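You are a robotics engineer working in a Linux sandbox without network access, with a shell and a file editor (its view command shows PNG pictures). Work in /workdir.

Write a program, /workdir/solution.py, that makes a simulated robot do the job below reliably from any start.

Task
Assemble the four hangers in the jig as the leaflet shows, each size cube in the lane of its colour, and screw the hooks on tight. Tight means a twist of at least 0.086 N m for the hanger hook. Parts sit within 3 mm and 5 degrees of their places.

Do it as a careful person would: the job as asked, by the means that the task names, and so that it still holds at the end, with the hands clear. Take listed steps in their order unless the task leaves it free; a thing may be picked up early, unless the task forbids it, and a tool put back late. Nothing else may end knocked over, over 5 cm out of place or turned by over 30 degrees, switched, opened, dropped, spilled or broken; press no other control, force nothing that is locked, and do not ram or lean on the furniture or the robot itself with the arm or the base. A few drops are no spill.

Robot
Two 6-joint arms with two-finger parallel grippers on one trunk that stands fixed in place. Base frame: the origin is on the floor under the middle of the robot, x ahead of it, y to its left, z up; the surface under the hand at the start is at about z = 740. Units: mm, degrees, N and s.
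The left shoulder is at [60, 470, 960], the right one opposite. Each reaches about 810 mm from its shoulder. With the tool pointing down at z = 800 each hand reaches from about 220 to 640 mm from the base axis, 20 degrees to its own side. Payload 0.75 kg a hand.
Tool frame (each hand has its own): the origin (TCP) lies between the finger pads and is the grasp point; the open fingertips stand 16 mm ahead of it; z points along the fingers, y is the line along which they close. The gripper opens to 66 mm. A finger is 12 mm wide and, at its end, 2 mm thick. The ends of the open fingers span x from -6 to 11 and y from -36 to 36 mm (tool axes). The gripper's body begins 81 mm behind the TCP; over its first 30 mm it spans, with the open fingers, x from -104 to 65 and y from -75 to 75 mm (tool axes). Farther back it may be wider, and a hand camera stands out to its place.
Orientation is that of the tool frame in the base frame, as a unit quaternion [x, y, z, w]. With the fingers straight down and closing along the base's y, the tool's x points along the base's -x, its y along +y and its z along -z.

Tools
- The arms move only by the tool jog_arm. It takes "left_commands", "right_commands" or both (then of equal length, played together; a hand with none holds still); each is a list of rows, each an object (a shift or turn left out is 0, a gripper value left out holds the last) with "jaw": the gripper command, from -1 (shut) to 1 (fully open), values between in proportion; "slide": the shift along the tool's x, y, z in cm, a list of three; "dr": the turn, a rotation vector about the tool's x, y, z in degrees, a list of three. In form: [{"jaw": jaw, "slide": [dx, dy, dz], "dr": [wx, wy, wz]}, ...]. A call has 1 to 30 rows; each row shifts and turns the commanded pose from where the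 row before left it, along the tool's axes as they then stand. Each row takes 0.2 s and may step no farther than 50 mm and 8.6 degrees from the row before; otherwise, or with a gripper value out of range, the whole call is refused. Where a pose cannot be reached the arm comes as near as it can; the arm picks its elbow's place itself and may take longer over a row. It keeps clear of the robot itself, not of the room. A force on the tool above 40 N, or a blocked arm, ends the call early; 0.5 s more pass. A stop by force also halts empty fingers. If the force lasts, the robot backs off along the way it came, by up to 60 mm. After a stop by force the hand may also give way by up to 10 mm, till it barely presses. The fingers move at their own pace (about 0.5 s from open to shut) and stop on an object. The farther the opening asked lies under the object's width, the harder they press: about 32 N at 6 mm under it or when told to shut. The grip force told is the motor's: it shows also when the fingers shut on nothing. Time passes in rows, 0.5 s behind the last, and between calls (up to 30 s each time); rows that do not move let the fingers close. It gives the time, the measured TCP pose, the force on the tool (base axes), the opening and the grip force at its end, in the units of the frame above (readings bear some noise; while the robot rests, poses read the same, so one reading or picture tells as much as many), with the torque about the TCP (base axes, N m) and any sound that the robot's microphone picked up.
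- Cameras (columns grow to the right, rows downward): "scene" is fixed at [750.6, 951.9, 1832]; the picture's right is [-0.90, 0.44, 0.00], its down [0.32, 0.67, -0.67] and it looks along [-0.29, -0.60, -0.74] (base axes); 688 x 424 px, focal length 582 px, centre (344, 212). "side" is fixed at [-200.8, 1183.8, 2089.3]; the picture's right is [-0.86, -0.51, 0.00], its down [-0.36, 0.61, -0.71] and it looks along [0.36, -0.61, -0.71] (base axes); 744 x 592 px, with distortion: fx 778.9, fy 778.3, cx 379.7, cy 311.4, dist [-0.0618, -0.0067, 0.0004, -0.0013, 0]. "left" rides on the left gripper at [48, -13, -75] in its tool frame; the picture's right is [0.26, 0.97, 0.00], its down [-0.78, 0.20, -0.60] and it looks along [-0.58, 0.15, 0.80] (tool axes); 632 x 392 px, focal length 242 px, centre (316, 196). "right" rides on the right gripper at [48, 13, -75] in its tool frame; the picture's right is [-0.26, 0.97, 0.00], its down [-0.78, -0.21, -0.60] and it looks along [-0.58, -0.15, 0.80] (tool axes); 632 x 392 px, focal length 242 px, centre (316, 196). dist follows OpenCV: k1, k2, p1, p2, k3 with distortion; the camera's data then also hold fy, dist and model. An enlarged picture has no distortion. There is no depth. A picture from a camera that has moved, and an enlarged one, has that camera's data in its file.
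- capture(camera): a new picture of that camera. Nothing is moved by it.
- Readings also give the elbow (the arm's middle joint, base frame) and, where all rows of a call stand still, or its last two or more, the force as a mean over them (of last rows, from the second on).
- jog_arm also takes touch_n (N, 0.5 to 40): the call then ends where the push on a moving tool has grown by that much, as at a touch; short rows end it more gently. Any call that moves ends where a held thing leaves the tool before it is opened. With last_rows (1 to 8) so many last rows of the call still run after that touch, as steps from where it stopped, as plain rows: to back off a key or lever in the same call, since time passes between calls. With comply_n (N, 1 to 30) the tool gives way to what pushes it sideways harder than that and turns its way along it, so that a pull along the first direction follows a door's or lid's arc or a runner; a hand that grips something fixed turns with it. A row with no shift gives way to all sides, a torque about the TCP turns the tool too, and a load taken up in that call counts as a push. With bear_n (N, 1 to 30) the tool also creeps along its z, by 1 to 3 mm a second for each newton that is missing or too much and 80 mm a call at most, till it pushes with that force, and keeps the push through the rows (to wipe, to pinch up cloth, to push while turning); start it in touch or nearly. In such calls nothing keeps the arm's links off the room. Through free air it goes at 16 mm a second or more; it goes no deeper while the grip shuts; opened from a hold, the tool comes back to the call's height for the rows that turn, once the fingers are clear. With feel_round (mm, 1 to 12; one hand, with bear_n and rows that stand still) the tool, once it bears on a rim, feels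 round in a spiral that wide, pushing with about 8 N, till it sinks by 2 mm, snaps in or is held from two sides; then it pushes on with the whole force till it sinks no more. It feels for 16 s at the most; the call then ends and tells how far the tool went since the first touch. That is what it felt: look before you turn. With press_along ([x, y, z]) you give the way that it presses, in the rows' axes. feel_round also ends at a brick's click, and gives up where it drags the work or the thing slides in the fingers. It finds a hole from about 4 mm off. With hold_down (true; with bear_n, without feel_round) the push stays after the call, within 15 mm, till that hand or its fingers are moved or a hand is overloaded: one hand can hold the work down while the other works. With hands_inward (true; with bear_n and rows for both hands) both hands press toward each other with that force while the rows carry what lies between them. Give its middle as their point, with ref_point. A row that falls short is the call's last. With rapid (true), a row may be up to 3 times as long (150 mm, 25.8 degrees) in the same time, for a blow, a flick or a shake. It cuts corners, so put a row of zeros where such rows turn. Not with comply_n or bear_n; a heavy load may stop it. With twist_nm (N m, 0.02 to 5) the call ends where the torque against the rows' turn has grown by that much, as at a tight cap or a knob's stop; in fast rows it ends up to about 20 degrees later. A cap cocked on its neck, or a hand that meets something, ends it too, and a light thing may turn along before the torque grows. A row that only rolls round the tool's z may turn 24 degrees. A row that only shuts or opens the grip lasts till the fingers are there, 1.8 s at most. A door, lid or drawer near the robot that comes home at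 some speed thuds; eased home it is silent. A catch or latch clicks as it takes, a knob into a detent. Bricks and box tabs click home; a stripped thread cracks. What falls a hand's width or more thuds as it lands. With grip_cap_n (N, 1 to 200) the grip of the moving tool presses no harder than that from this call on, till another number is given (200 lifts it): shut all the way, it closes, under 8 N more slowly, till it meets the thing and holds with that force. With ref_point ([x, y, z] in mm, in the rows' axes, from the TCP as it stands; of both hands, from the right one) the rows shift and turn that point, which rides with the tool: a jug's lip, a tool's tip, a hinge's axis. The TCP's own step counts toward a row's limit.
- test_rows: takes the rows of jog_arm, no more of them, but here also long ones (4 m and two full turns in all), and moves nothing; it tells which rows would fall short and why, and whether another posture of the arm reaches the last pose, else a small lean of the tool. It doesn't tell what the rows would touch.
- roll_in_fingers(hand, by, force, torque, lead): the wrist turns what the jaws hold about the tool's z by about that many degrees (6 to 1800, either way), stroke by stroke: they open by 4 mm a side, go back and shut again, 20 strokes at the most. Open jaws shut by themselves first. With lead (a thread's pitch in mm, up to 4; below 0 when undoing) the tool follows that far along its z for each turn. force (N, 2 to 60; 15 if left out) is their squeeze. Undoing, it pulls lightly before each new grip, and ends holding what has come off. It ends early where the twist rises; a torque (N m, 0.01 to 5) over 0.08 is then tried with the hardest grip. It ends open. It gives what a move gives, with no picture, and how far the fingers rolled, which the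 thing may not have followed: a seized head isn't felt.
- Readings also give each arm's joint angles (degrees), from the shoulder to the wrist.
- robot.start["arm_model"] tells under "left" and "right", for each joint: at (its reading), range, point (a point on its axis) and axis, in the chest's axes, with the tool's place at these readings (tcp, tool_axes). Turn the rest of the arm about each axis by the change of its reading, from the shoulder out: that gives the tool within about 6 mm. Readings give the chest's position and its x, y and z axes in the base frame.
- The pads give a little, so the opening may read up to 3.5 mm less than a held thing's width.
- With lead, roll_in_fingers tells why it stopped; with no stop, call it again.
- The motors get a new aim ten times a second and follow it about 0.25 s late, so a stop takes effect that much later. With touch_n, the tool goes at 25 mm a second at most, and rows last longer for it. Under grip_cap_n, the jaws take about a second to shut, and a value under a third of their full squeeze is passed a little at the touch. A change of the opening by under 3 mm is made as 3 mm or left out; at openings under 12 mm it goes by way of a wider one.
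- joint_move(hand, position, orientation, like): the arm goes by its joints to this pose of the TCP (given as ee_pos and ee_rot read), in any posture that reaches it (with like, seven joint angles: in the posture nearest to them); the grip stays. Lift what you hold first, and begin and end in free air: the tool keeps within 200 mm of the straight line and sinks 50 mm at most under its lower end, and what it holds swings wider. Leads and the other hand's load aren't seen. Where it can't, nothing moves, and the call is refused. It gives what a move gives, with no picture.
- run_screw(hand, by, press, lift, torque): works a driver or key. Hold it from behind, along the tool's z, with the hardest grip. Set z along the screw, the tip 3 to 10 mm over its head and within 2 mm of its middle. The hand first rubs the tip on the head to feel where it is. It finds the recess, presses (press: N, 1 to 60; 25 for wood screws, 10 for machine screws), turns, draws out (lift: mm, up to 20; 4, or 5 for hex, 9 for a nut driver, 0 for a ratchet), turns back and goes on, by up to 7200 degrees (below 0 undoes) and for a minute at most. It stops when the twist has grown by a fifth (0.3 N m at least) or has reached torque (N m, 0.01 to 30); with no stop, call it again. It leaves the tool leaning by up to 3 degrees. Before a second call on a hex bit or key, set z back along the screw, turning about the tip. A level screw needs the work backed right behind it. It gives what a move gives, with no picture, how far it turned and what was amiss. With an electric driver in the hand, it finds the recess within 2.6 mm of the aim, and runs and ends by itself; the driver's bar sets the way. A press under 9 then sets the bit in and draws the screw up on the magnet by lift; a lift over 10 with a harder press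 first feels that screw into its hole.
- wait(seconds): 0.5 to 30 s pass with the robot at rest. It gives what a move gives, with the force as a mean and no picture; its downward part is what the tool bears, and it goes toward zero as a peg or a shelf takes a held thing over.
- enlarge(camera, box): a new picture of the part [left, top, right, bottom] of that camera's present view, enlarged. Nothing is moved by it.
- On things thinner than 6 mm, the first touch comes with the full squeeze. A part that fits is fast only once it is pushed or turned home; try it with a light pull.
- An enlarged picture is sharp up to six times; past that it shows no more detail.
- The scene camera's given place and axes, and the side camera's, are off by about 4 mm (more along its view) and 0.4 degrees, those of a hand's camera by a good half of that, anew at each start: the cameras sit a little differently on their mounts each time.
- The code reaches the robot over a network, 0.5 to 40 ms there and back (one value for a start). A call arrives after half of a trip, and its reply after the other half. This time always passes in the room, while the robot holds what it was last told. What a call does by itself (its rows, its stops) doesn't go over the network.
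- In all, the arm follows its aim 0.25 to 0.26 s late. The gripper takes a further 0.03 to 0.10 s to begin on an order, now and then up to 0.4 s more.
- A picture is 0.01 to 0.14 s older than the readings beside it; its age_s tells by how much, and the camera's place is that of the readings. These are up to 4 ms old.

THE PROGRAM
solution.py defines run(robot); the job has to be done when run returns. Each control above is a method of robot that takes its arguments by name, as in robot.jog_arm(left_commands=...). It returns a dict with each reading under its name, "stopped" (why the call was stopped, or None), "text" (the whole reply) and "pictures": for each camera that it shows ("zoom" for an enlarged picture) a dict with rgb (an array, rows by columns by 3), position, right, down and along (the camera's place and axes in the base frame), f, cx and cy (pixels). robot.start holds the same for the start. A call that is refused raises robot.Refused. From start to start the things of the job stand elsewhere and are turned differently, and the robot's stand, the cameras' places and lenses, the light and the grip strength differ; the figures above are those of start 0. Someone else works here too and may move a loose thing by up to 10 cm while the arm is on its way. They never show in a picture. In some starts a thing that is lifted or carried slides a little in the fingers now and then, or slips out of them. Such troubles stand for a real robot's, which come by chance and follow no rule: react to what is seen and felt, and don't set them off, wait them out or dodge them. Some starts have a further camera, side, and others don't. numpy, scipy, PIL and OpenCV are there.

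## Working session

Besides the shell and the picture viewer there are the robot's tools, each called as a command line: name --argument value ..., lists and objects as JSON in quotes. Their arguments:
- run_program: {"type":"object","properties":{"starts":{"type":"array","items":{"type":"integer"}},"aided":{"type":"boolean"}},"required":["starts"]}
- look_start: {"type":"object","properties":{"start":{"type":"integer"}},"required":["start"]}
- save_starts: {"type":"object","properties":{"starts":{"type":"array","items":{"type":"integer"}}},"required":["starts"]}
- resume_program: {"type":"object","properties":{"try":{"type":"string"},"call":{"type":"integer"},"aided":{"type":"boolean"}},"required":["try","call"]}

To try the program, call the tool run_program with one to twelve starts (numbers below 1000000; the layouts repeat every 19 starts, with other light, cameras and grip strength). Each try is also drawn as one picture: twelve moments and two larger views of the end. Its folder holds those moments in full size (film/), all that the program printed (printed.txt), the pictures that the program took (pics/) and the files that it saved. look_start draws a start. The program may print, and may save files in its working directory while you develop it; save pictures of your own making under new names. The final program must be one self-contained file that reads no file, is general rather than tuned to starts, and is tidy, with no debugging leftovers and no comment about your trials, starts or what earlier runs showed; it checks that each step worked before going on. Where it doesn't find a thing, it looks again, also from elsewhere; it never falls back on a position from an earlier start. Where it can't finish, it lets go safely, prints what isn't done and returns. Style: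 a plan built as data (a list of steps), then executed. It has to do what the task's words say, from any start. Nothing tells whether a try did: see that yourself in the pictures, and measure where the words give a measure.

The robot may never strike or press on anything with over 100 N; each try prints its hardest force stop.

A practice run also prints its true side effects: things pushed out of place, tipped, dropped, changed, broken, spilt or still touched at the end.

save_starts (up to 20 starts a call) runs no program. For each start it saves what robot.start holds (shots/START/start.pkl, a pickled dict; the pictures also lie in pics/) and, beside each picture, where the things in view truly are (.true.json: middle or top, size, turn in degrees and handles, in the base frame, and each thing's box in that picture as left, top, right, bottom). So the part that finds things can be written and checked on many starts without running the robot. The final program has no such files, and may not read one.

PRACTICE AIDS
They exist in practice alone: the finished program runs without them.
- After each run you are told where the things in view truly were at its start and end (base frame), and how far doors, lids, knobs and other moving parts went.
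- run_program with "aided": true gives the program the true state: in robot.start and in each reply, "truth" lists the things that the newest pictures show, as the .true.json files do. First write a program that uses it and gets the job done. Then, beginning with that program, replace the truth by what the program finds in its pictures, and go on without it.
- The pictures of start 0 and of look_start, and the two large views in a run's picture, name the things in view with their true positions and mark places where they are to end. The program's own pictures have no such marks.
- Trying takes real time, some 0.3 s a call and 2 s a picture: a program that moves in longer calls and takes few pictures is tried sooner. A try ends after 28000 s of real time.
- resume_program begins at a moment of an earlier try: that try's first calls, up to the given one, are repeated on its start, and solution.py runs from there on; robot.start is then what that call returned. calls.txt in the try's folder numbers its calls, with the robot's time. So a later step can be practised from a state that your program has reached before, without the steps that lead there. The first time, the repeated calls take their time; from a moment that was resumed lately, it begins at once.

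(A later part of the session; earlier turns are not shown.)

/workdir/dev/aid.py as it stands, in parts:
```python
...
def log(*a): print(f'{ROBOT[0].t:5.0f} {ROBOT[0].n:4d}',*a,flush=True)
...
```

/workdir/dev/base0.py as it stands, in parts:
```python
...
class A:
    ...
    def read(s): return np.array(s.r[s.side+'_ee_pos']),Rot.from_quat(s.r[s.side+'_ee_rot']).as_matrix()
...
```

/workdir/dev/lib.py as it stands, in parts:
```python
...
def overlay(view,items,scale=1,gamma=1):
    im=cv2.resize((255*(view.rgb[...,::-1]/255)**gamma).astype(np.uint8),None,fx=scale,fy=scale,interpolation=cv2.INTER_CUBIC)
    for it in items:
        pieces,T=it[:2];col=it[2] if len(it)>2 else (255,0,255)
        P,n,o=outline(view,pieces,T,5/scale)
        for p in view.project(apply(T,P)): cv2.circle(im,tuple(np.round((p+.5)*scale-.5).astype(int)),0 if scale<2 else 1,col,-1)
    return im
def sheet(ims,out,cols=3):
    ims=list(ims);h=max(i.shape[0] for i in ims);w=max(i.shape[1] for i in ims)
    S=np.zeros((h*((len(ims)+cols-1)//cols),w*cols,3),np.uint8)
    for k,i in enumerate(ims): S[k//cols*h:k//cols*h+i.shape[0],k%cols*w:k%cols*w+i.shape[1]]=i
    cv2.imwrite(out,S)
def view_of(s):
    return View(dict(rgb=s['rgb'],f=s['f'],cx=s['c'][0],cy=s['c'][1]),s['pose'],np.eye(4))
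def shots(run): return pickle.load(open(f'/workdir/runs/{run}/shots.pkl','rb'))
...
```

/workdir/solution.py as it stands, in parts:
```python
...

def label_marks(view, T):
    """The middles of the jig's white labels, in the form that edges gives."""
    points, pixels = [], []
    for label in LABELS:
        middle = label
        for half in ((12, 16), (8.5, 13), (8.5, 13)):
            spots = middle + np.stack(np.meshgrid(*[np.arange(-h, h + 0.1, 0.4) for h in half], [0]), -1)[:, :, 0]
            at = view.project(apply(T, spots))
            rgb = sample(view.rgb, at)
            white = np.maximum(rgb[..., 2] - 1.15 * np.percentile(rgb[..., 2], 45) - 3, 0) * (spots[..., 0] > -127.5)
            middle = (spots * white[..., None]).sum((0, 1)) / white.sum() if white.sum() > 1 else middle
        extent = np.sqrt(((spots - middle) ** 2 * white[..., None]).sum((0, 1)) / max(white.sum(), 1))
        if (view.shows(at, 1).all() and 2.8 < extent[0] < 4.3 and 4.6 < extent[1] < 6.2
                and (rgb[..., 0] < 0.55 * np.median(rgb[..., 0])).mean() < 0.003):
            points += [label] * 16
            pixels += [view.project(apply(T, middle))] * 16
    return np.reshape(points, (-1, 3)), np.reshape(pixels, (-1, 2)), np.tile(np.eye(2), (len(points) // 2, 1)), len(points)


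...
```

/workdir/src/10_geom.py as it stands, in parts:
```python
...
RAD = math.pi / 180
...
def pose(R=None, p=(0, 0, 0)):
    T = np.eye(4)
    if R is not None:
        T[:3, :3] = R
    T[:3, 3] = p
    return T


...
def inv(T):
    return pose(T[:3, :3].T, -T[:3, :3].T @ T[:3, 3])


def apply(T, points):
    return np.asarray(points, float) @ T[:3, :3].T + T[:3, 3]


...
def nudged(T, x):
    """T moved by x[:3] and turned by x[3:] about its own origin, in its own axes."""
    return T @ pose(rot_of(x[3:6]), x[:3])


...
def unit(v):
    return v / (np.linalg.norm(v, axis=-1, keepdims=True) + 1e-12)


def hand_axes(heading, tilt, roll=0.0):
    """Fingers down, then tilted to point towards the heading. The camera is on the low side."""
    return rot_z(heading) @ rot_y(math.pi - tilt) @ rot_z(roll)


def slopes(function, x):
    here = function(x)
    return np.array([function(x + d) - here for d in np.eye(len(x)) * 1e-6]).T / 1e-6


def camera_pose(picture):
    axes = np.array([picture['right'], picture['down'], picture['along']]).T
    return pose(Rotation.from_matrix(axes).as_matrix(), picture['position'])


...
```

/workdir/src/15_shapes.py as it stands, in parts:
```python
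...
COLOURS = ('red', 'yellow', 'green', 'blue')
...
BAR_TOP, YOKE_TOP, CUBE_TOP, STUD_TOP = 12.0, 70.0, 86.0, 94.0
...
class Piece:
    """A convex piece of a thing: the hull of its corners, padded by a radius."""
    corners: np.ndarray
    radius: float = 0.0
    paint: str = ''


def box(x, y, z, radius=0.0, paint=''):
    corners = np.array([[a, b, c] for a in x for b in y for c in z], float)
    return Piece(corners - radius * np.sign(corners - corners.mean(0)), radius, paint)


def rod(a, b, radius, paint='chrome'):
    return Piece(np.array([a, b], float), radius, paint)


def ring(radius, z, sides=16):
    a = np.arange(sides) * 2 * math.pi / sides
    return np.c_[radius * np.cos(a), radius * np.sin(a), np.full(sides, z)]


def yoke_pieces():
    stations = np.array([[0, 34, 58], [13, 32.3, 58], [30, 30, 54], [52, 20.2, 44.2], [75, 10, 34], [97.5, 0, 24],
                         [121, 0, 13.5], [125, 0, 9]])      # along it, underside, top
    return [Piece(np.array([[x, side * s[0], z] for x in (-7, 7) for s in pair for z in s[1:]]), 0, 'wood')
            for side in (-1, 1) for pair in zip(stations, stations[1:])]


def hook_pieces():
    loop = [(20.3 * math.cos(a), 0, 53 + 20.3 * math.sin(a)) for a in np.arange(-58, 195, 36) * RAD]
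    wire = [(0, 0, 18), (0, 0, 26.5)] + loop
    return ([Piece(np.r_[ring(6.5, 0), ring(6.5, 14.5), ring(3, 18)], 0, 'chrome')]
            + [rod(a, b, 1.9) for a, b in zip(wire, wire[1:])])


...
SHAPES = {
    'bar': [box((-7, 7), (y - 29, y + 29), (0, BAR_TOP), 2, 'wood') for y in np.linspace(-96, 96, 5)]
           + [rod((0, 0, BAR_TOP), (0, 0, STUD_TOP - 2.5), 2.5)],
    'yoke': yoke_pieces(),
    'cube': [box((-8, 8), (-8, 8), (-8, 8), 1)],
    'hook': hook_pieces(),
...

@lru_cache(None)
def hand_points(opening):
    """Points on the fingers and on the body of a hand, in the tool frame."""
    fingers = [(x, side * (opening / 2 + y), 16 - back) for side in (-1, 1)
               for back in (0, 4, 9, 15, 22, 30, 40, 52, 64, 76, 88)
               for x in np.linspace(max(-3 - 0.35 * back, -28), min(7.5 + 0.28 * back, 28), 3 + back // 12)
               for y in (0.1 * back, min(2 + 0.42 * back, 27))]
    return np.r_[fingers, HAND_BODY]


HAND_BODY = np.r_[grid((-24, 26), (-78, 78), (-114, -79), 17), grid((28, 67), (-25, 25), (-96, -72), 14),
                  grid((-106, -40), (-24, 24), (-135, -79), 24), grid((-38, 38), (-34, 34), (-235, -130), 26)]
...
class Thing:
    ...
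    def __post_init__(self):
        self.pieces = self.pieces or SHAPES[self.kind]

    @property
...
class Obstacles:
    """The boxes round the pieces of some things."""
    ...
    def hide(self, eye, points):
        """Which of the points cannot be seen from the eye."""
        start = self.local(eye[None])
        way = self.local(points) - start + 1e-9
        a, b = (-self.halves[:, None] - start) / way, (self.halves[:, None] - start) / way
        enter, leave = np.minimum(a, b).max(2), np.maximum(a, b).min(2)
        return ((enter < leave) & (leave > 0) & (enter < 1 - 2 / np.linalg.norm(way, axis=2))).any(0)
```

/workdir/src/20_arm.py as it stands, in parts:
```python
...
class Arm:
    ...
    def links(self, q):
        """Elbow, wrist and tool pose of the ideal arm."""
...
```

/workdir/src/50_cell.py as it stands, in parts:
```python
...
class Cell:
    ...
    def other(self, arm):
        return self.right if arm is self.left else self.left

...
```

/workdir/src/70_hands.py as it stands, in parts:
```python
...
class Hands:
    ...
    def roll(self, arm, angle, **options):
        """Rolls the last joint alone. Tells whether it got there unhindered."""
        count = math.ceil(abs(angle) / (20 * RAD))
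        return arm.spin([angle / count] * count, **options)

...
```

```bash
cd /workdir; cat > /tmp/a.py <<'E'
exec(open('/workdir/dev/lib.py').read())
A=shots('013_start7');B=shots('014_start7');C=shots('018_start7')
L=[A[0],A[5],A[6],A[16],A[21],A[22],B[0],B[5],B[6],B[16],B[21],B[22]]
sheet([s['rgb'][...,::-1] for s in L],'/tmp/s.png',3)
E
python3 /tmp/a.py
```

```text
(no output)
```

View /tmp/s.png

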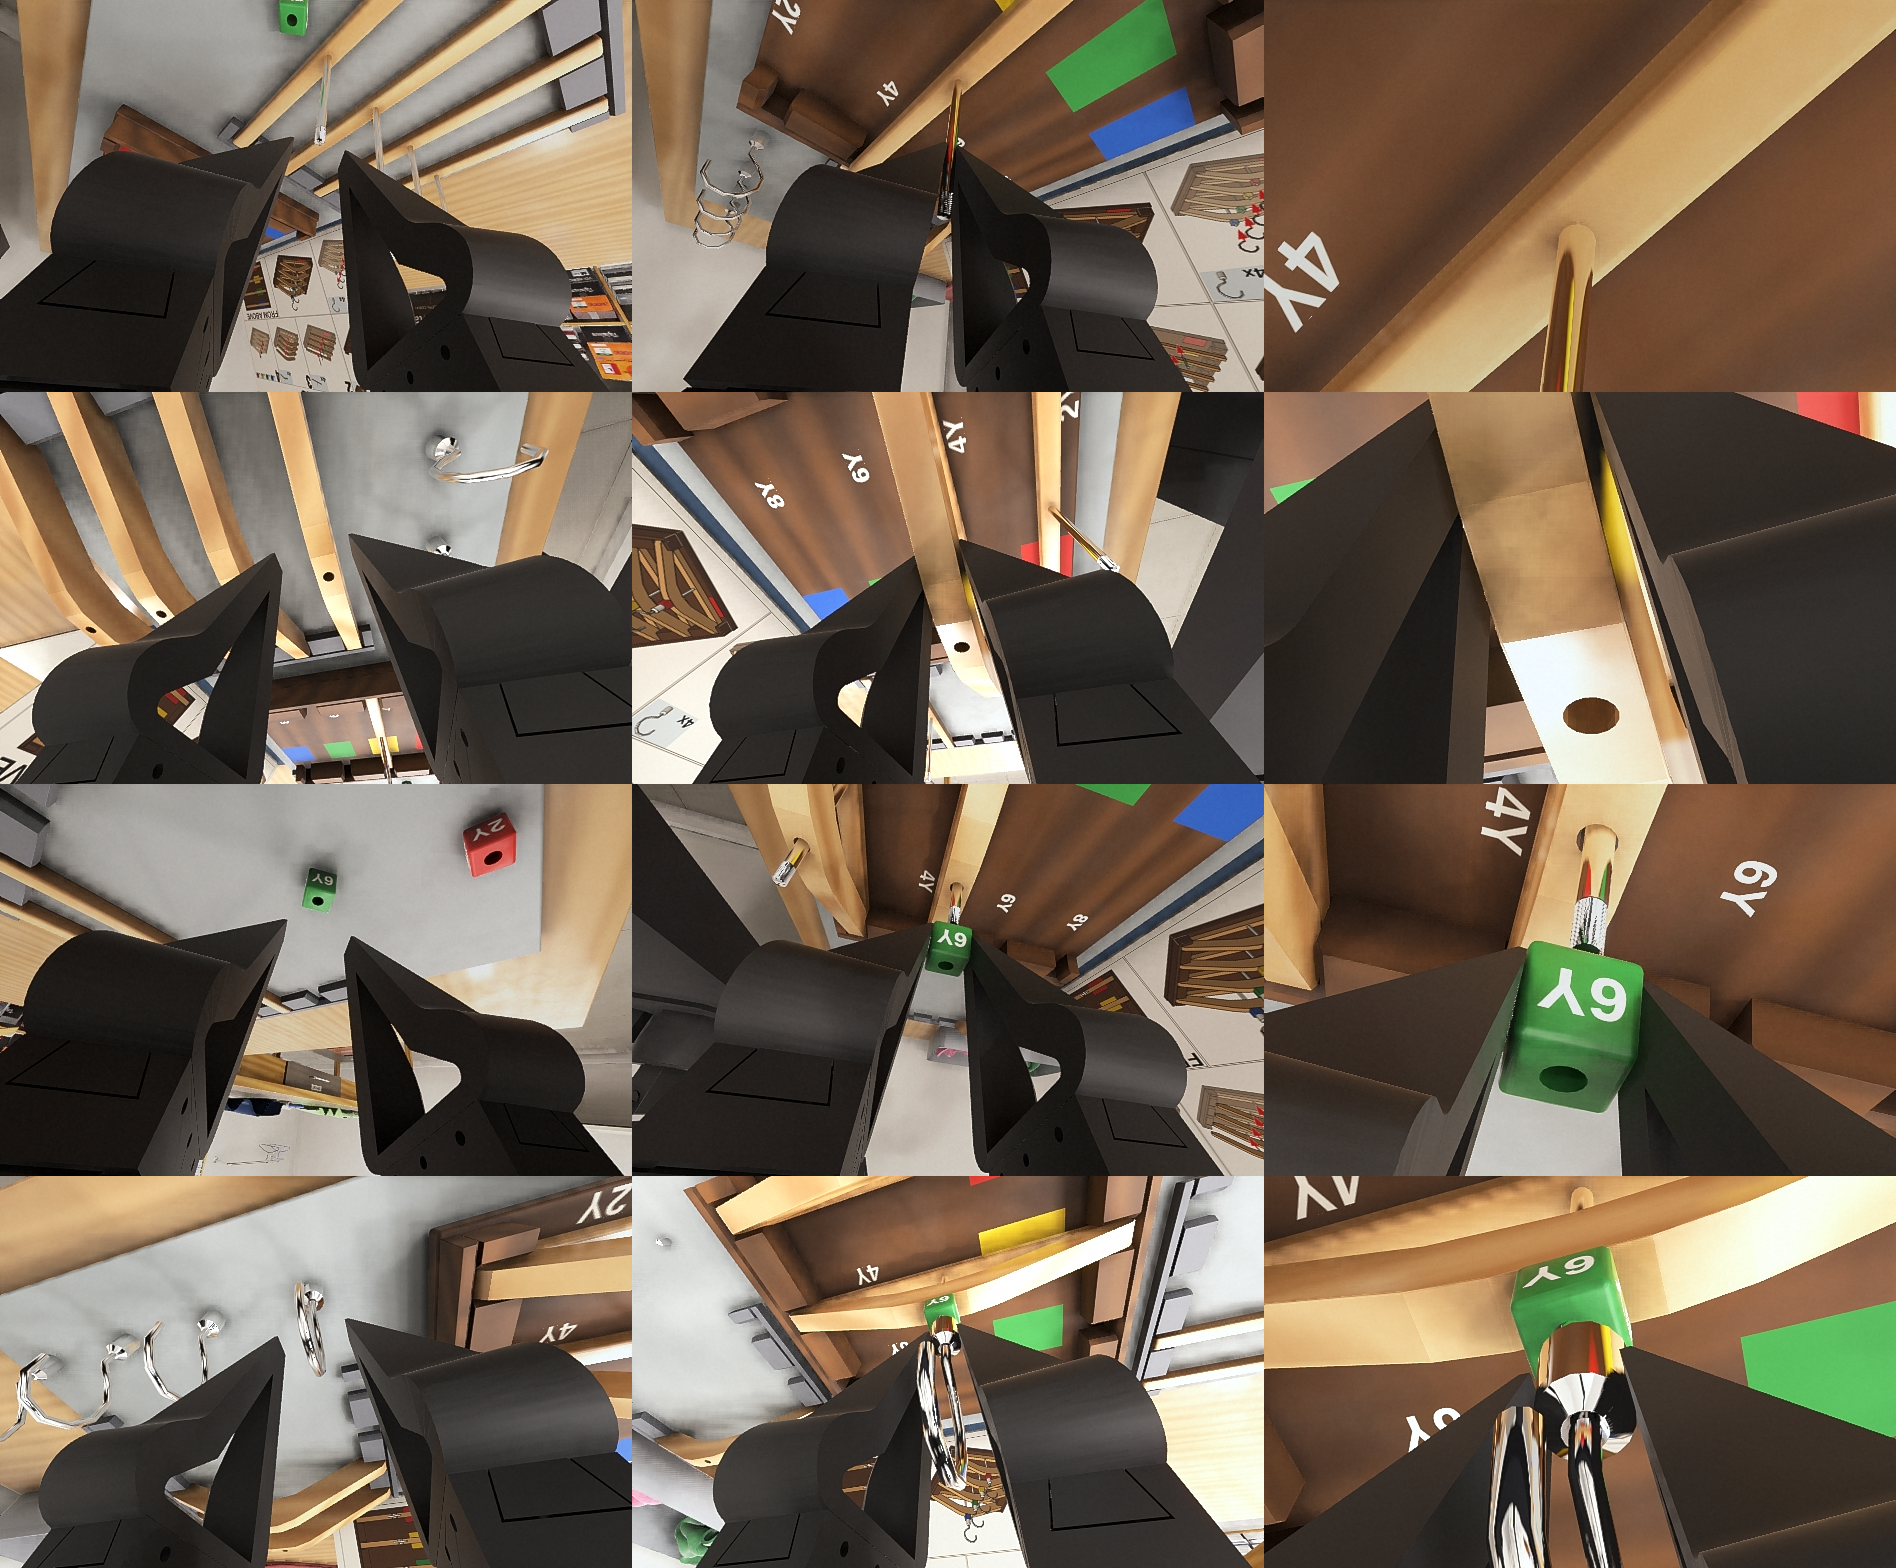

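```bash
cd /workdir; cat > /tmp/a.py <<'E'
exec(open('/workdir/dev/lib.py').read())
A=shots('013_start7');B=shots('014_start7');C=shots('018_start7')
L=[C[14],C[5],C[7],B[14],B[20],B[12]]
sheet([s['rgb'][...,::-1] for s in L],'/tmp/s.png',3)
E
python3 /tmp/a.py
```

```text
(no output)
```

View /tmp/s.png

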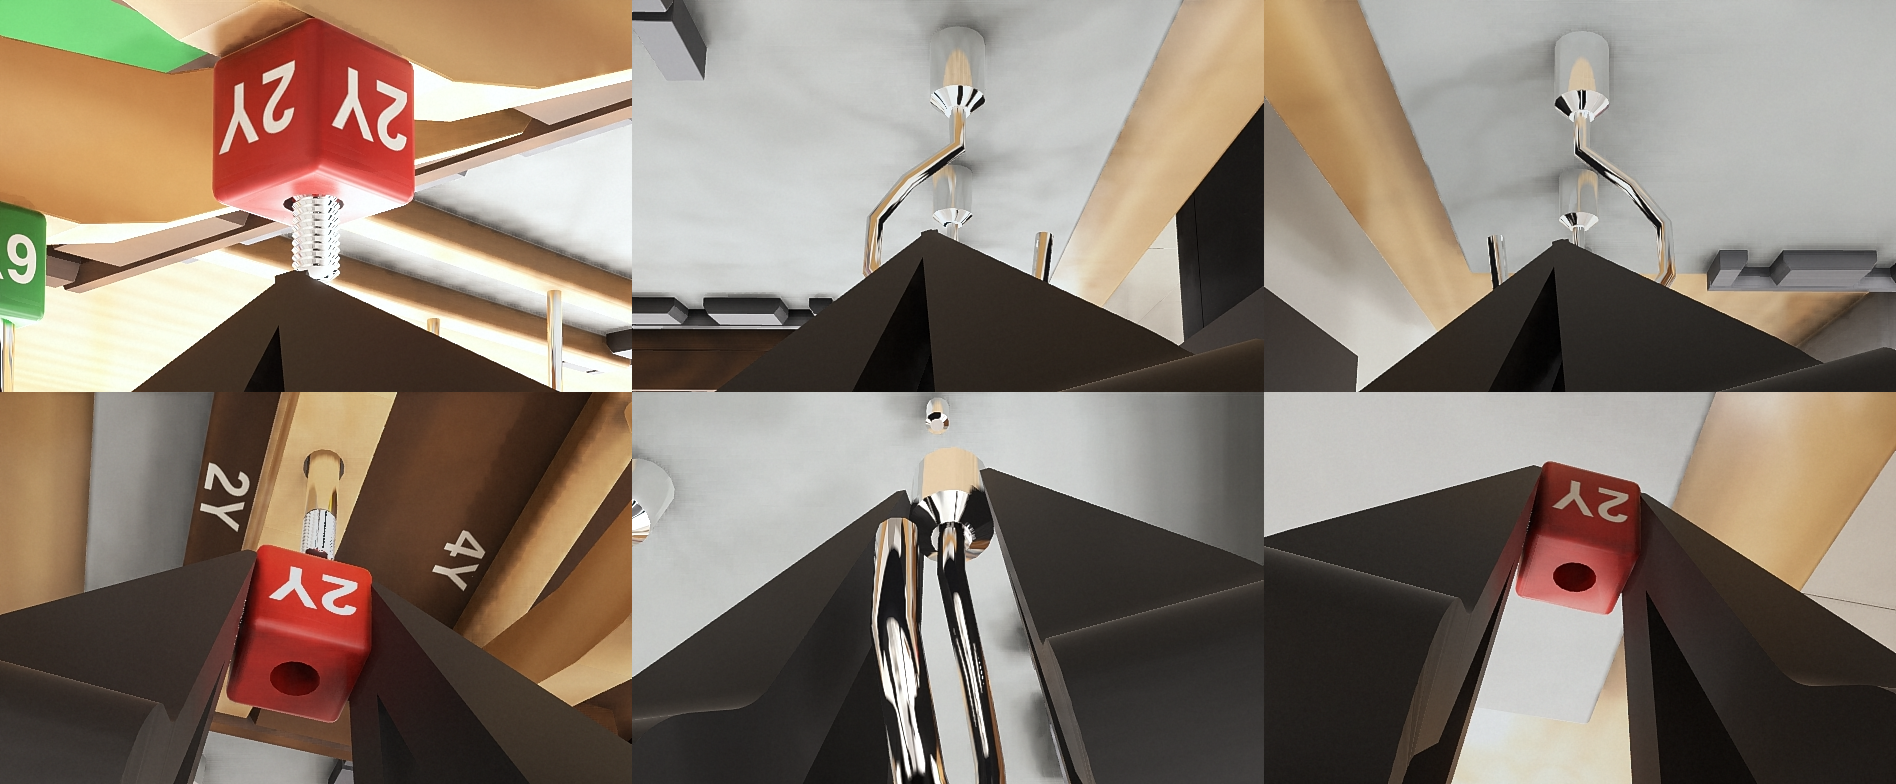

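```bash
cd /workdir; mkdir -p old; cp -r src old/src_a; python3 - <<'E'
import re
p='/workdir/src/15_shapes.py';s=open(p).read()
s=s.replace('''    return [Piece(np.array([[x, side * s[0], z] for x in (-7, 7) for s in pair for z in s[1:]]), 0, 'wood')
            for side in (-1, 1) for pair in zip(stations, stations[1:])]
''','''    return [Piece(np.array([[x, side * s[0], z] for x in (-7, 7) for s in pair for z in s[1:]]), 0, 'wood')
            for side in (-1, 1) for pair in zip(stations, stations[1:])] + [Piece(ring(3.5, 58), 0, 'hole')]


def cube_pieces(colour=''):
    return [box((-8, 8), (-8, 8), (-8, 8), 1, colour), Piece(ring(3.25, 8), 0, 'hole'), Piece(ring(3.25, -8)[::-1], 0, 'hole')]
''')
s=s.replace('''    return ([Piece(np.r_[ring(6.5, 0), ring(6.5, 14.5), ring(3, 18)], 0, 'chrome')]
''','''    return ([Piece(np.r_[ring(6.5, 0), ring(6.5, 14.5)], 0, 'chrome'), Piece(np.r_[ring(6.5, 14.5), ring(3, 18)], 0, 'cone')]
''')
s=s.replace('''           + [rod((0, 0, BAR_TOP), (0, 0, STUD_TOP - 2.5), 2.5)],''','''           + [rod((0, 0, BAR_TOP), (0, 0, STUD_TOP - 10), 2.5),
              Piece(np.r_[ring(2.5, STUD_TOP - 10), ring(2.5, STUD_TOP)], 0, 'thread')],''')
s=s.replace("""    'cube': [box((-8, 8), (-8, 8), (-8, 8), 1)],""","""    'cube': cube_pieces(),""")
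s=s.replace('''@lru_cache(None)
def hand_points(opening):
    """Points on the fingers and on the body of a hand, in the tool frame."""
    fingers = [(x, side * (opening / 2 + y), 16 - back) for side in (-1, 1)
               for back in (0, 4, 9, 15, 22, 30, 40, 52, 64, 76, 88)
               for x in np.linspace(max(-3 - 0.35 * back, -28), min(7.5 + 0.28 * back, 28), 3 + back // 12)
               for y in (0.1 * back, min(2 + 0.42 * back, 27))]
    return np.r_[fingers, HAND_BODY]
''','''def finger_section(back):
    """A finger's extent along the tool's x, and outward from the pad's tip, that far behind its end."""
    return (max(-3 - 0.35 * back, -28), min(7.5 + 0.28 * back, 28)), (0.1 * back, min(2 + 0.42 * back, 27))


def finger_pieces(opening):
    backs = (0, 2, 4, 7, 10, 14, 19, 25, 32, 40, 50, 62, 75)
    return [box(finger_section(b)[0], (side * (opening / 2 + 0.1 * a), side * (opening / 2 + finger_section(b)[1][1])),
                (16 - b, 16 - a)) for side in (-1, 1) for a, b in zip(backs, backs[1:])]


@lru_cache(None)
def hand_points(opening):
    """Points on the fingers and on the body of a hand, in the tool frame."""
    fingers = [(x, side * (opening / 2 + y), 16 - back) for side in (-1, 1)
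               for back in (0, 4, 9, 15, 22, 30, 40, 52, 64, 76, 88)
               for x in np.linspace(*finger_section(back)[0], 3 + back // 12) for y in finger_section(back)[1]]
    return np.r_[fingers, HAND_BODY]
''')
s=s.replace('''        self.pieces = self.pieces or SHAPES[self.kind]
''','''        self.pieces = self.pieces or (cube_pieces(self.colour) if self.colour else SHAPES[self.kind])
''')
open(p,'w').write(s)
E
cat > /tmp/a.py <<'E'
exec(open('/workdir/dev/lib.py').read())
A=shots('013_start7');B=shots('014_start7');C=shots('018_start7')
ims=[]
for s in [A[0],A[5],A[22],B[0],B[14],B[20]]:
    v=view_of(s);im=v.rgb[...,::-1].astype(np.uint8).copy()
    im=(255*(im/255)**.6).astype(np.uint8)
    O=Obstacles([Thing('f',s['tcp'],pieces=finger_pieces(s['opening']))])
    X,Y=np.meshgrid(np.arange(0,632,2),np.arange(0,392,2));px=np.stack([X,Y],-1).reshape(-1,2)
    P=v.eye+np.c_[(px-v.centre)/v.f,np.ones(len(px))]@v.pose[:3,:3].T*300
    h=O.hide(v.eye,P).reshape(X.shape).astype(np.uint8)
    cs=cv2.findContours(h,cv2.RETR_LIST,cv2.CHAIN_APPROX_NONE)[0]
    cv2.drawContours(im,[c*2 for c in cs],-1,(255,0,255),1);ims.append(im);print(s['opening'])
sheet(ims,'/tmp/s.png',3)
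E
python3 /tmp/a.py
```

```text
22.1
3.8
13.2
27.8
15.4
11.9
```

View /tmp/s.png

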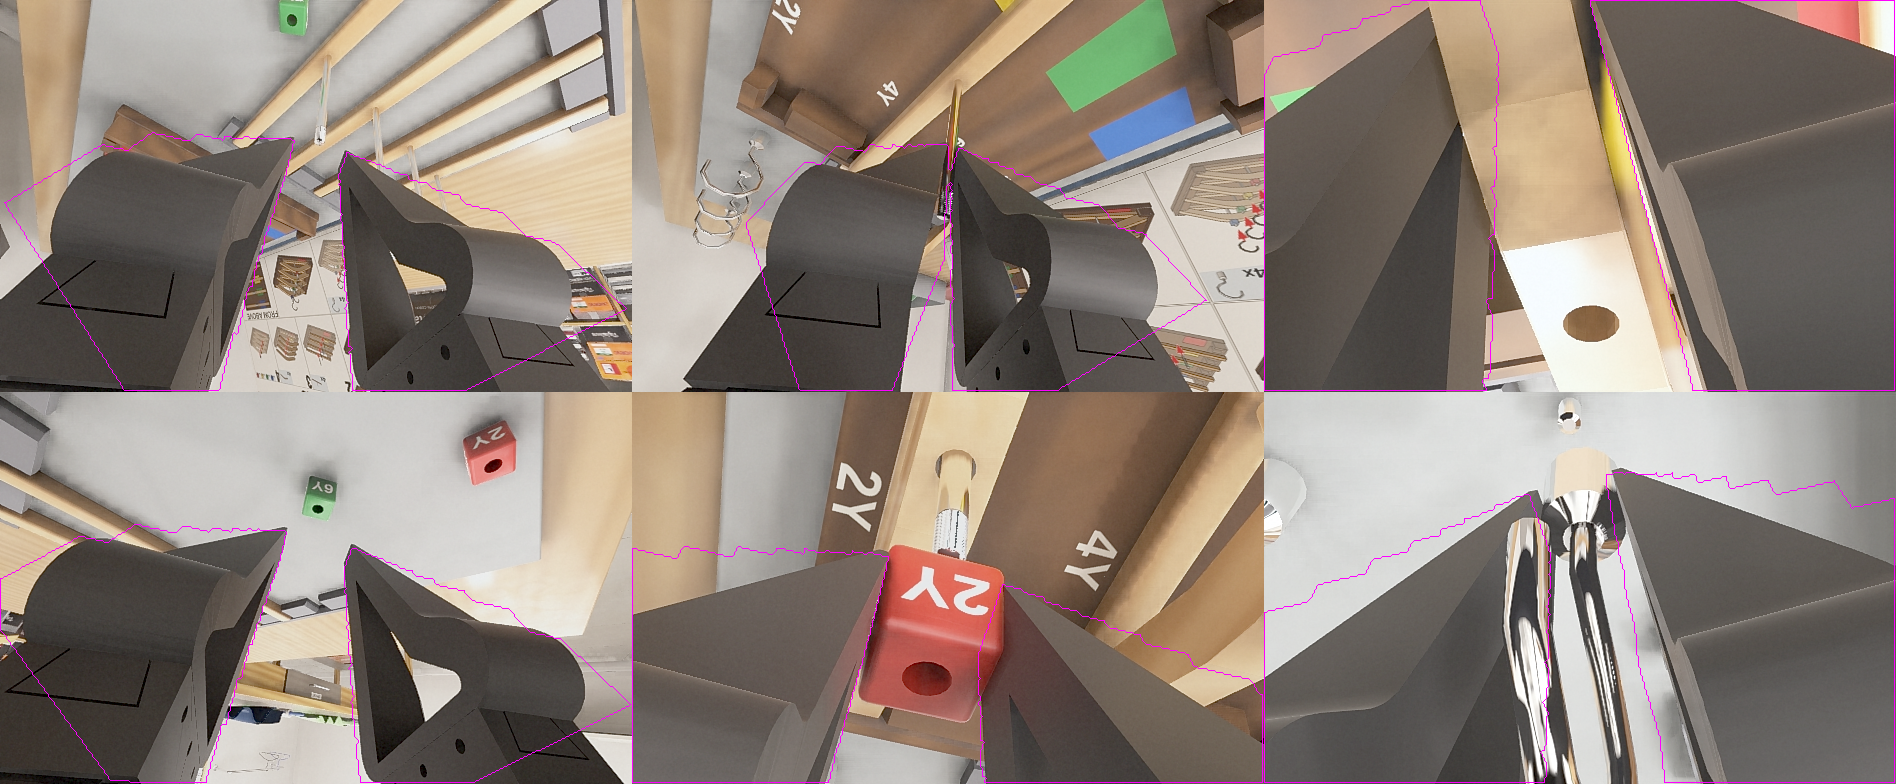

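```bash
cd /workdir; python3 - <<'E'
p='/workdir/src/15_shapes.py';s=open(p).read()
s=s.replace('''    return [box(finger_section(b)[0], (side * (opening / 2 + 0.1 * a), side * (opening / 2 + finger_section(b)[1][1])),
                (16 - b, 16 - a)) for side in (-1, 1) for a, b in zip(backs, backs[1:])]
''','''    slices = [(finger_section(b)[0], (0.1 * a, finger_section(b)[1][1]), (16 - b, 16 - a)) for a, b in zip(backs, backs[1:])]
    return [box(x, side * (opening / 2 + np.array(y)), z) for side in (-1, 1)
            for x, y, z in slices + [((-28, 24), (7, 48), (-80, -50))]]
''')
s=s.replace('''    paint: str = ''

''','''    paint: str = ''

    def moved(self, T):
        return Piece(apply(T, self.corners), self.radius, self.paint)

''',1)
open(p,'w').write(s)
p='/workdir/src/10_geom.py';s=open(p).read()
s=s.replace('''def hand_axes(''','''def ramp(value, low, high):
    return np.clip((value - low) / (high - low), 0, 1)


def hand_axes(''')
open(p,'w').write(s)
E
cat > src/30_sight.py <<'E'


# ---------------------------------------------------------------- pictures

class View:
    """A picture with the true pose of its camera, and the fingers that stand in it."""

    def __init__(self, picture, T, mount, fingers):
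        self.rgb = np.asarray(picture['rgb'], np.float32)
        self.f, self.centre = picture['f'], np.array([picture['cx'], picture['cy']]) - 0.5
        self.size = np.array(self.rgb.shape[1::-1])
        self.pose, self.mount, self.fingers = T, mount, fingers
        self.layers = {}

    @property
    def eye(self):
        return self.pose[:3, 3]

    def depth(self, points):
        return (points - self.eye) @ self.pose[:3, 2]

    def project(self, points):
        seen = (points - self.eye) @ self.pose[:3, :3]
        return seen[..., :2] / np.maximum(seen[..., 2:], 1) * self.f + self.centre

    def rays(self, pixels):
        flat = (np.asarray(pixels, float) - self.centre) / self.f
        return np.concatenate([flat, np.ones_like(flat[..., :1])], -1) @ self.pose[:3, :3].T

    def shows(self, pixels, border=0):
        return ((pixels > border) & (pixels < self.size - 1 - border)).all(-1)

    def hit(self, pixels, z):
        """Where the pixels' rays meet the level plane at height z."""
        rays = self.rays(pixels)
        return self.eye + rays * ((z - self.eye[2]) / np.minimum(rays[..., 2:], -1e-3))

    def layer(self, name, make):
        if name not in self.layers:
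            self.layers[name] = make()
        return self.layers[name]

    def blurred(self, sigma):
        return self.layer(sigma, lambda: cv2.GaussianBlur(self.rgb, (0, 0), sigma))

    def tint(self, paint):
        return self.layer(paint, lambda: tint(self.blurred(0.7), paint))


def look(arm, target=None, span=None):
    """A picture by the arm's camera; with a target, enlarged to show span (mm) round it."""
    picture, whole = None, arm.whole_view
    if target is not None:
        seen = apply(inv(arm.tcp @ arm.lens), target)
        size = np.array(whole['rgb'].shape[1::-1])
        half = size / 2 * np.clip(span * whole['f'] / max(seen[2], 1) / size[1], 1 / 6, 1)
        middle = np.clip(seen[:2] / max(seen[2], 1) * whole['f'] + [whole['cx'], whole['cy']], half, size - half)
        if half[0] < 0.45 * size[0]:
            frame = np.r_[middle - half, middle + half].tolist()
            picture = arm.robot.enlarge(camera=arm.side, box=frame)['pictures']['zoom']
    picture = picture or arm.robot.capture(camera=arm.side)['pictures'][arm.side]
    mount = inv(arm.links(arm.q)[2]) @ camera_pose(picture)
    fingers = Thing('fingers', arm.tcp, pieces=finger_pieces(arm.opening + 1.5 * bool(arm.load)))
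    return View(picture, arm.tcp @ nudged(mount, arm.errors[9:]), mount, fingers)


def tint(rgb, colour):
    """How strongly the pixels lean to a colour: about 0.4 or more for the colour itself, about 0 for all else."""
    r, g, b = np.moveaxis(rgb, -1, 0)
    lean = {'red': lambda: np.minimum(r - g, r - 2.5 * g + 1.5 * b),
            'yellow': lambda: np.minimum(r - b, g - b - 1.3 * (r - g)),
            'green': lambda: g - np.maximum(r, b),
            'blue': lambda: b - np.maximum(r, g)}[colour]()
    return np.maximum(lean, 0) / (rgb.max(-1) + 30)


def likeness(rgb, paint):
    """From 0 to 1: how much the pixels look like pale wood, or like one of the colours."""
    if paint in COLOURS:
        return ramp(tint(rgb, paint), 0.08, 0.28)
    r, g, b = np.moveaxis(rgb, -1, 0)
    hue = ramp((g - b) / (r + 25), 0.05, 0.14) * ramp((g - b) / (np.maximum(r - b, 0) + 6), 0.33, 0.48) * ramp(r - g, -12, -2)
    return np.maximum(hue, 0.7 * ramp(np.minimum(r, g), 235, 250))


def shades(rgb):
    """Brightness and colour, on scales on which a clear edge is a step of about one."""
    r, g, b = np.moveaxis(np.log(rgb + 14), -1, 0)
    return np.stack([(r + g + b) * 0.8, (r - g) * 5, (g - b) * 5], -1)


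def sample(image, pixels):
    flat = pixels.reshape(len(pixels), -1, 2).astype(np.float32)
    return cv2.remap(image, flat[..., 0], flat[..., 1], cv2.INTER_LINEAR).reshape(pixels.shape[:-1] + image.shape[2:])


# ---------------------------------------------------------------- fitting shapes to pictures

def outline(view, pieces, T, spacing=4.0):
    """Points on the outline of the pieces (in their frame), its outward normals in the picture, and their paints."""
    eye = apply(inv(T), view.eye)
    rims = []
    for piece in pieces:
        world, first = apply(T, piece.corners), piece.corners[:3]
        if view.depth(world).min() < 15 or (
                piece.paint == 'hole' and unit(np.cross(*np.diff(first, axis=0))) @ unit(eye - first[0]) < 0.2):
            continue
        pixels = view.project(world)
        order = cv2.convexHull(pixels.astype(np.float32), returnPoints=False)[:, 0]
        a, b = piece.corners[order], piece.corners[np.roll(order, -1)]
        along = pixels[np.roll(order, -1)] - pixels[order]
        lengths = np.linalg.norm(along, axis=1)
        ends = np.cumsum(lengths)
        marks = np.arange(spacing / 2, ends[-1], spacing)
        k = np.searchsorted(ends, marks)
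        outward = unit(np.cross(b - eye, a - eye))
        points = b[k] + ((ends[k] - marks) / lengths[k])[:, None] * (a[k] - b[k]) + piece.radius * outward[k]
        shown = view.shows(view.project(apply(T, points)), 4)
        rims.append((piece, outward, points[shown], unit(along[k][shown, ::-1] * (1, -1)), outward[k][shown]))
    found = [(np.zeros((0, 3)), np.zeros((0, 2)), np.zeros(0, str))]
    for piece, _, points, normals, away in rims:
        probes = points - eye + away * np.linalg.norm(points - eye, axis=1, keepdims=True) * 1.5 / view.f
        free = np.ones(len(points), bool)
        for other, outward, *_ in rims:
            if other is not piece and other.paint == piece.paint and len(outward) > 2:
                free &= (probes @ outward.T).max(1, initial=-math.inf) > other.radius
        found.append((points[free], normals[free], np.full(free.sum(), piece.paint)))
    return [np.concatenate(column) for column in zip(*found)]


def steps_across(view, pixels, normals, paints, reach):
    """The best few steps in the picture along each normal, within reach (pixels): their offsets and strengths."""
    stride = float(np.clip(round(np.median(reach) / 25), 1, 3))
    count = math.ceil(min(reach.max() / stride, 70)) + 8
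    offsets = np.arange(-count, count + 1) * stride
    lines = pixels[:, None] + offsets[:, None] * normals[:, None]
    sideways = 1.5 * stride * normals[:, None, ::-1] * (1, -1)
    rgb = sum(sample(view.blurred(0.6 * stride), lines + k * sideways) for k in (-1, 0, 1)) / 3
    shade = shades(rgb)
    jump = np.linalg.norm(np.roll(shade, 1, 1) - np.roll(shade, -1, 1), axis=2)
    strength = jump ** 2 / (jump ** 2 + 0.2 ** 2)
    within, without = np.roll(rgb, 3, 1), np.roll(rgb, -3, 1)
    for paint in set(paints):
        rows = paints == paint
        if paint == 'wood' or paint in COLOURS:
            strength[rows] *= 0.1 + 0.9 * likeness(within[rows], paint) * (1 - 0.7 * likeness(without[rows], paint))
        elif paint == 'hole':
            strength[rows] *= 1.5 * ramp(shades(without[rows])[..., 0] - shades(within[rows])[..., 0], 0, 1)
        elif paint != 'cone':
            beyond = np.max([np.roll(jump[rows], -k, 1) for k in (4, 5, 6, 7)], axis=0)
            strength[rows] *= 1 - 0.75 * ramp(beyond / (jump[rows] + 0.1), 0.3, 1)
    before, after = np.roll(jump, 1, 1), np.roll(jump, -1, 1)
    strength *= (jump > before) & (jump >= after) & (abs(offsets) <= np.minimum(reach, offsets[-9])[:, None]) & view.shows(lines, 3)
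    offsets = offsets + stride * np.clip(0.5 * (after - before) / (2 * jump - before - after + 1e-6), -0.5, 0.5)
    best = np.argsort(-strength, axis=1)[:, :6]
    return np.take_along_axis(offsets, best, 1), np.take_along_axis(strength, best, 1)


@dataclass
class Sight:
    """A view, the pose at which a thing is expected in it, and what may stand in front of the thing."""
    view: View
    pose: np.ndarray
    screens: tuple = ()

    def evidence(self, pieces, x, doubt):
        """For each point of the outline: how it moves with a nudge, where it is found, how surely, and how sharply."""
        view, T = self.view, nudged(self.pose, x)
        points, normals, paints = outline(view, pieces, T)
        shown = ~Obstacles([view.fingers, *self.screens]).hide(view.eye, apply(T, points))
        points, normals, paints = points[shown], normals[shown], paints[shown]
        if not len(points):
            return np.zeros((0, 6)), np.zeros((0, 6)), np.zeros((0, 6)), np.zeros(0)
        J = slopes(lambda y: (view.project(apply(nudged(self.pose, y), points)) * normals).sum(1), x)
        sharp = np.maximum(0.6, 0.11 * view.f / view.depth(apply(T, points)))
        reach = 2.5 * np.sqrt(((J @ doubt) * J).sum(1)) + 3 * sharp
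        offsets, strengths = steps_across(view, view.project(apply(T, points)), normals, paints, reach)
        return J, offsets + (J @ x)[:, None], strengths, sharp


@dataclass
class Fit:
    nudge: np.ndarray       # of the expected pose
    weight: np.ndarray      # its inverse covariance, from the pictures alone
    agreeing: float         # points of the outline that were found
    sought: int

    @property
    def share(self):
        return self.agreeing / max(self.sought, 1)


def track(sights, pieces, spread, tries=48):
    """Fits the pieces to their outlines in the sights. The spread (mm, degrees; own axes) tells how far off they may be."""
    spread = np.array(spread) * [1, 1, 1, RAD, RAD, RAD]
    prior, doubt, x = np.diag(spread ** -2.0), np.diag(spread ** 2), np.zeros(6)
    draws = np.random.default_rng(0).normal(size=(tries, 6))
    draws[0] = 0
    for shrink, count in ((0.09, tries), (0.1, tries // 3), (1, 1)):
        J, found, strengths, sharp = map(np.concatenate, zip(*[sight.evidence(pieces, x, doubt) for sight in sights]))
        if len(J) < 8:
            return Fit(np.zeros(6), np.zeros((6, 6)), 0, len(J))
        xs = x + draws[:count] @ np.linalg.cholesky(doubt).T
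        wide = np.sqrt(((J @ doubt) * J).sum(1))
        products = (J[:, :, None] * J[:, None]).reshape(-1, 36)
        for share in np.r_[0.4 * 0.75 ** np.arange(9), 0, 0, 0]:
            scale = np.hypot(sharp, share * wide)
            near = strengths * np.exp(-0.5 * ((found - (xs @ J.T)[..., None]) / scale[:, None]) ** 2)
            total = near.sum(2) + 0.12
            trust = near / (total * 4 * scale ** 2)[..., None]
            weights = (trust.sum(2) @ products).reshape(-1, 6, 6)
            xs = np.linalg.solve(weights + prior, ((trust * found).sum(2) @ J)[..., None])[..., 0]
        best = np.argmax(np.log(total).sum(1) / 4 - 0.5 * ((xs @ prior) * xs).sum(1))
        x, doubt = xs[best], doubt * shrink
    return Fit(x, weights[best], float((1 - 0.12 / total[best]).sum()), len(J))


def blobs(view, colour, z):
    """Middle and area, on the level plane at z, of each whole blob of a colour."""
    masks = [(view.tint(colour) > level).astype(np.uint8) for level in (0.18, 0.27, 0.36, 0.45)]
    found = []
    for contour in [c for mask in masks for c in cv2.findContours(mask, cv2.RETR_EXTERNAL, cv2.CHAIN_APPROX_NONE)[0]]:
        if len(contour) >= 8 and view.shows(contour[:, 0], 1).all():
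            moments = cv2.moments(view.hit(cv2.convexHull(contour)[:, 0], z)[:, :2].astype(np.float32))
            if moments['m00'] > 1:
                found.append((np.array([moments['m10'] / moments['m00'], moments['m01'] / moments['m00'], z]),
                              moments['m00']))
    return found
E
python3 - <<'E'
s=open('/workdir/old/src_a/30_sight.py').read()
open('/workdir/old/jigpart.py','w').write(s[s.index('def label_marks'):])
E
python3 - <<'E'
p='/workdir/dev/lib.py';s=open(p).read()
s=s.replace("""s['pose'],np.eye(4))""","""s['pose'],np.eye(4),Thing('f',s['tcp'],pieces=finger_pieces(s['opening']+(1.5 if 1<s['opening']<17 else 0))))""")
s=s.replace("""        P,n,o=outline(view,pieces,T,5/scale)
""","""        P,n,o=outline(view,pieces,T,5/scale);P=P[~Obstacles([view.fingers]).hide(view.eye,apply(T,P))]
""")
open(p,'w').write(s)
E
cat > /tmp/a.py <<'E'
exec(open('/workdir/dev/lib.py').read())
A=shots('013_start7');B=shots('014_start7')
ims=[]
def held(s,kind,colour='',spread=(3,.7,3,2,5,2),H=None):
    v=view_of(s);F=s['tcp']@pose(p=(2.5,0,11));H=inv(pose(p=(2.5,0,11)))@(s['hold'] if H is None else H)
    pcs=[p.moved(H) for p in Thing(kind,np.eye(4),colour).pieces]
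    t=time.time();f=track([Sight(v,F)],pcs,spread)
    sd=np.sqrt(np.diag(np.linalg.inv(f.weight+np.diag((np.array(spread)*[1,1,1,RAD,RAD,RAD])**-2.))))
    print(s['tag'],f.nudge[:3],f.nudge[3:]/RAD,'sd',sd[:3],sd[3:]/RAD,round(f.share,2),f.sought,round(time.time()-t,2))
    ims.append(overlay(v,[(pcs,F,(255,128,0)),(pcs,nudged(F,f.nudge))]))
for i in (3,4,5,6,11,12,13,14): held(A[i],'bar',spread=(3,.7,3,4,4,5))
for i in (19,20,21,22,27,28,29,30): held(A[i],'yoke')
for i in (3,4,5,6): held(B[i],'cube','green')
for i in (11,12,13,14): held(B[i],'cube','red')
for i in (19,20,21,22): held(B[i],'hook')
sheet([ims[i] for i in (0,2,3,8,10,11,17,19,23,25,26,27)],'/tmp/s.png',3)
E
python3 /tmp/a.py
```

```text
bar lifted [0.24 0.29 3.69] [-0.93 -0.37  0.05] sd [0.82 0.26 1.27] [0.23 0.67 0.22] 0.78 178 0.07
bar liftedz [-1.76  0.77  4.03] [-0.33  1.36 -0.54] sd [0.41 0.12 0.6 ] [0.11 0.27 0.16] 0.77 175 0.07
bar over [ 0.43 -0.2   0.65] [-0.8  -0.17  0.14] sd [0.9  0.28 1.29] [0.22 0.76 0.26] 0.79 179 0.06
bar overz [0.31 0.02 2.54] [-0.38 -0.77  0.3 ] sd [0.67 0.2  0.58] [0.17 0.62 0.2 ] 0.81 421 0.13
bar lifted [-1.01  0.19  2.81] [ 0.62 -0.72  0.09] sd [0.84 0.27 1.28] [0.26 0.58 0.17] 0.8 161 0.06
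bar liftedz [-2.13  0.87  5.17] [-0.    1.29 -0.23] sd [0.43 0.13 0.65] [0.1  0.24 0.2 ] 0.75 170 0.07
bar over [ 0.02 -0.19  1.63] [-0.17 -0.08 -0.11] sd [0.86 0.28 1.32] [0.25 0.58 0.17] 0.8 162 0.06
bar overz [-0.25 -0.08  3.64] [-0.16 -0.1  -0.02] sd [0.78 0.2  0.54] [0.17 0.65 0.17] 0.81 425 0.14
yoke lifted [0.99 0.08 0.35] [-1.13 -0.56  0.11] sd [0.52 0.11 0.46] [0.3  0.17 0.11] 0.66 203 0.08
yoke liftedz [-0.88 -0.    0.76] [-1.35 -1.2  -0.18] sd [0.32 0.06 0.3 ] [0.19 0.51 0.11] 0.71 241 0.09
yoke over [-0.17 -0.26  0.95] [-1.46 -0.53 -0.21] sd [0.81 0.14 0.63] [0.44 0.23 0.18] 0.71 192 0.08
yoke overz [ 0.18  0.28 -0.63] [-1.71  2.98  0.72] sd [0.37 0.08 0.34] [0.19 0.41 0.11] 0.76 241 0.09
yoke lifted [-0.66  0.28  0.61] [-0.27  0.08  0.54] sd [0.99 0.14 0.99] [0.78 0.44 0.15] 0.76 157 0.06
yoke liftedz [-1.21  0.07  1.86] [-1.1  -0.43  0.52] sd [0.44 0.07 0.43] [0.29 0.13 0.06] 0.72 240 0.09
yoke over [-1.12  0.3   1.38] [-1.06  0.04  0.31] sd [0.46 0.11 0.59] [0.6  0.47 0.17] 0.68 149 0.07
yoke overz [-1.21  0.38  0.71] [-0.27  3.1   0.92] sd [0.63 0.12 0.62] [0.41 0.14 0.09] 0.68 199 0.09
cube lifted [-2.42  0.33  2.77] [-0.21  2.67 -0.55] sd [0.48 0.18 0.85] [1.19 1.93 1.04] 0.78 48 0.03
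cube liftedz [-2.14  0.12  2.43] [-0.51  1.38 -0.46] sd [0.14 0.05 0.25] [0.4  0.55 0.35] 0.73 133 0.05
cube over [-2.08  0.46  1.99] [-1.23  3.48 -0.98] sd [0.47 0.18 0.83] [1.11 1.87 1.02] 0.82 49 0.03
cube overz [-2.32  0.36  2.52] [-0.93  1.94 -1.05] sd [0.13 0.05 0.23] [0.33 0.51 0.3 ] 0.83 150 0.05
cube lifted [-3.5  -0.16  3.25] [-0.51  1.92 -0.16] sd [0.49 0.19 0.85] [1.13 1.9  1.09] 0.82 48 0.03
cube liftedz [-3.17 -0.39  2.59] [-0.46  1.43 -0.68] sd [0.14 0.05 0.24] [0.35 0.53 0.34] 0.8 134 0.05
cube over [-3.25 -0.45  2.06] [-0.21  3.99 -0.68] sd [0.49 0.19 0.83] [1.1  1.88 1.09] 0.81 49 0.03
cube overz [-3.31 -0.7   1.77] [-1.18  0.83 -1.08] sd [0.13 0.05 0.23] [0.32 0.5  0.31] 0.79 155 0.06
hook lifted [-0.19  0.84  1.26] [ 0.7  -1.4   0.07] sd [0.27 0.13 0.36] [0.14 0.51 0.21] 0.68 178 0.07
hook liftedz [ 0.89  1.12 -1.  ] [0.7  0.88 0.35] sd [0.14 0.05 0.26] [0.07 0.24 0.1 ] 0.76 347 0.11
hook over [-0.17  0.78  2.16] [ 0.49  1.13 -0.66] sd [0.25 0.13 0.35] [0.14 0.49 0.2 ] 0.72 177 0.07
hook overz [ 1.17  1.25 -0.97] [0.57 0.7  0.27] sd [0.15 0.06 0.26] [0.1  0.26 0.21] 0.81 259 0.1
```

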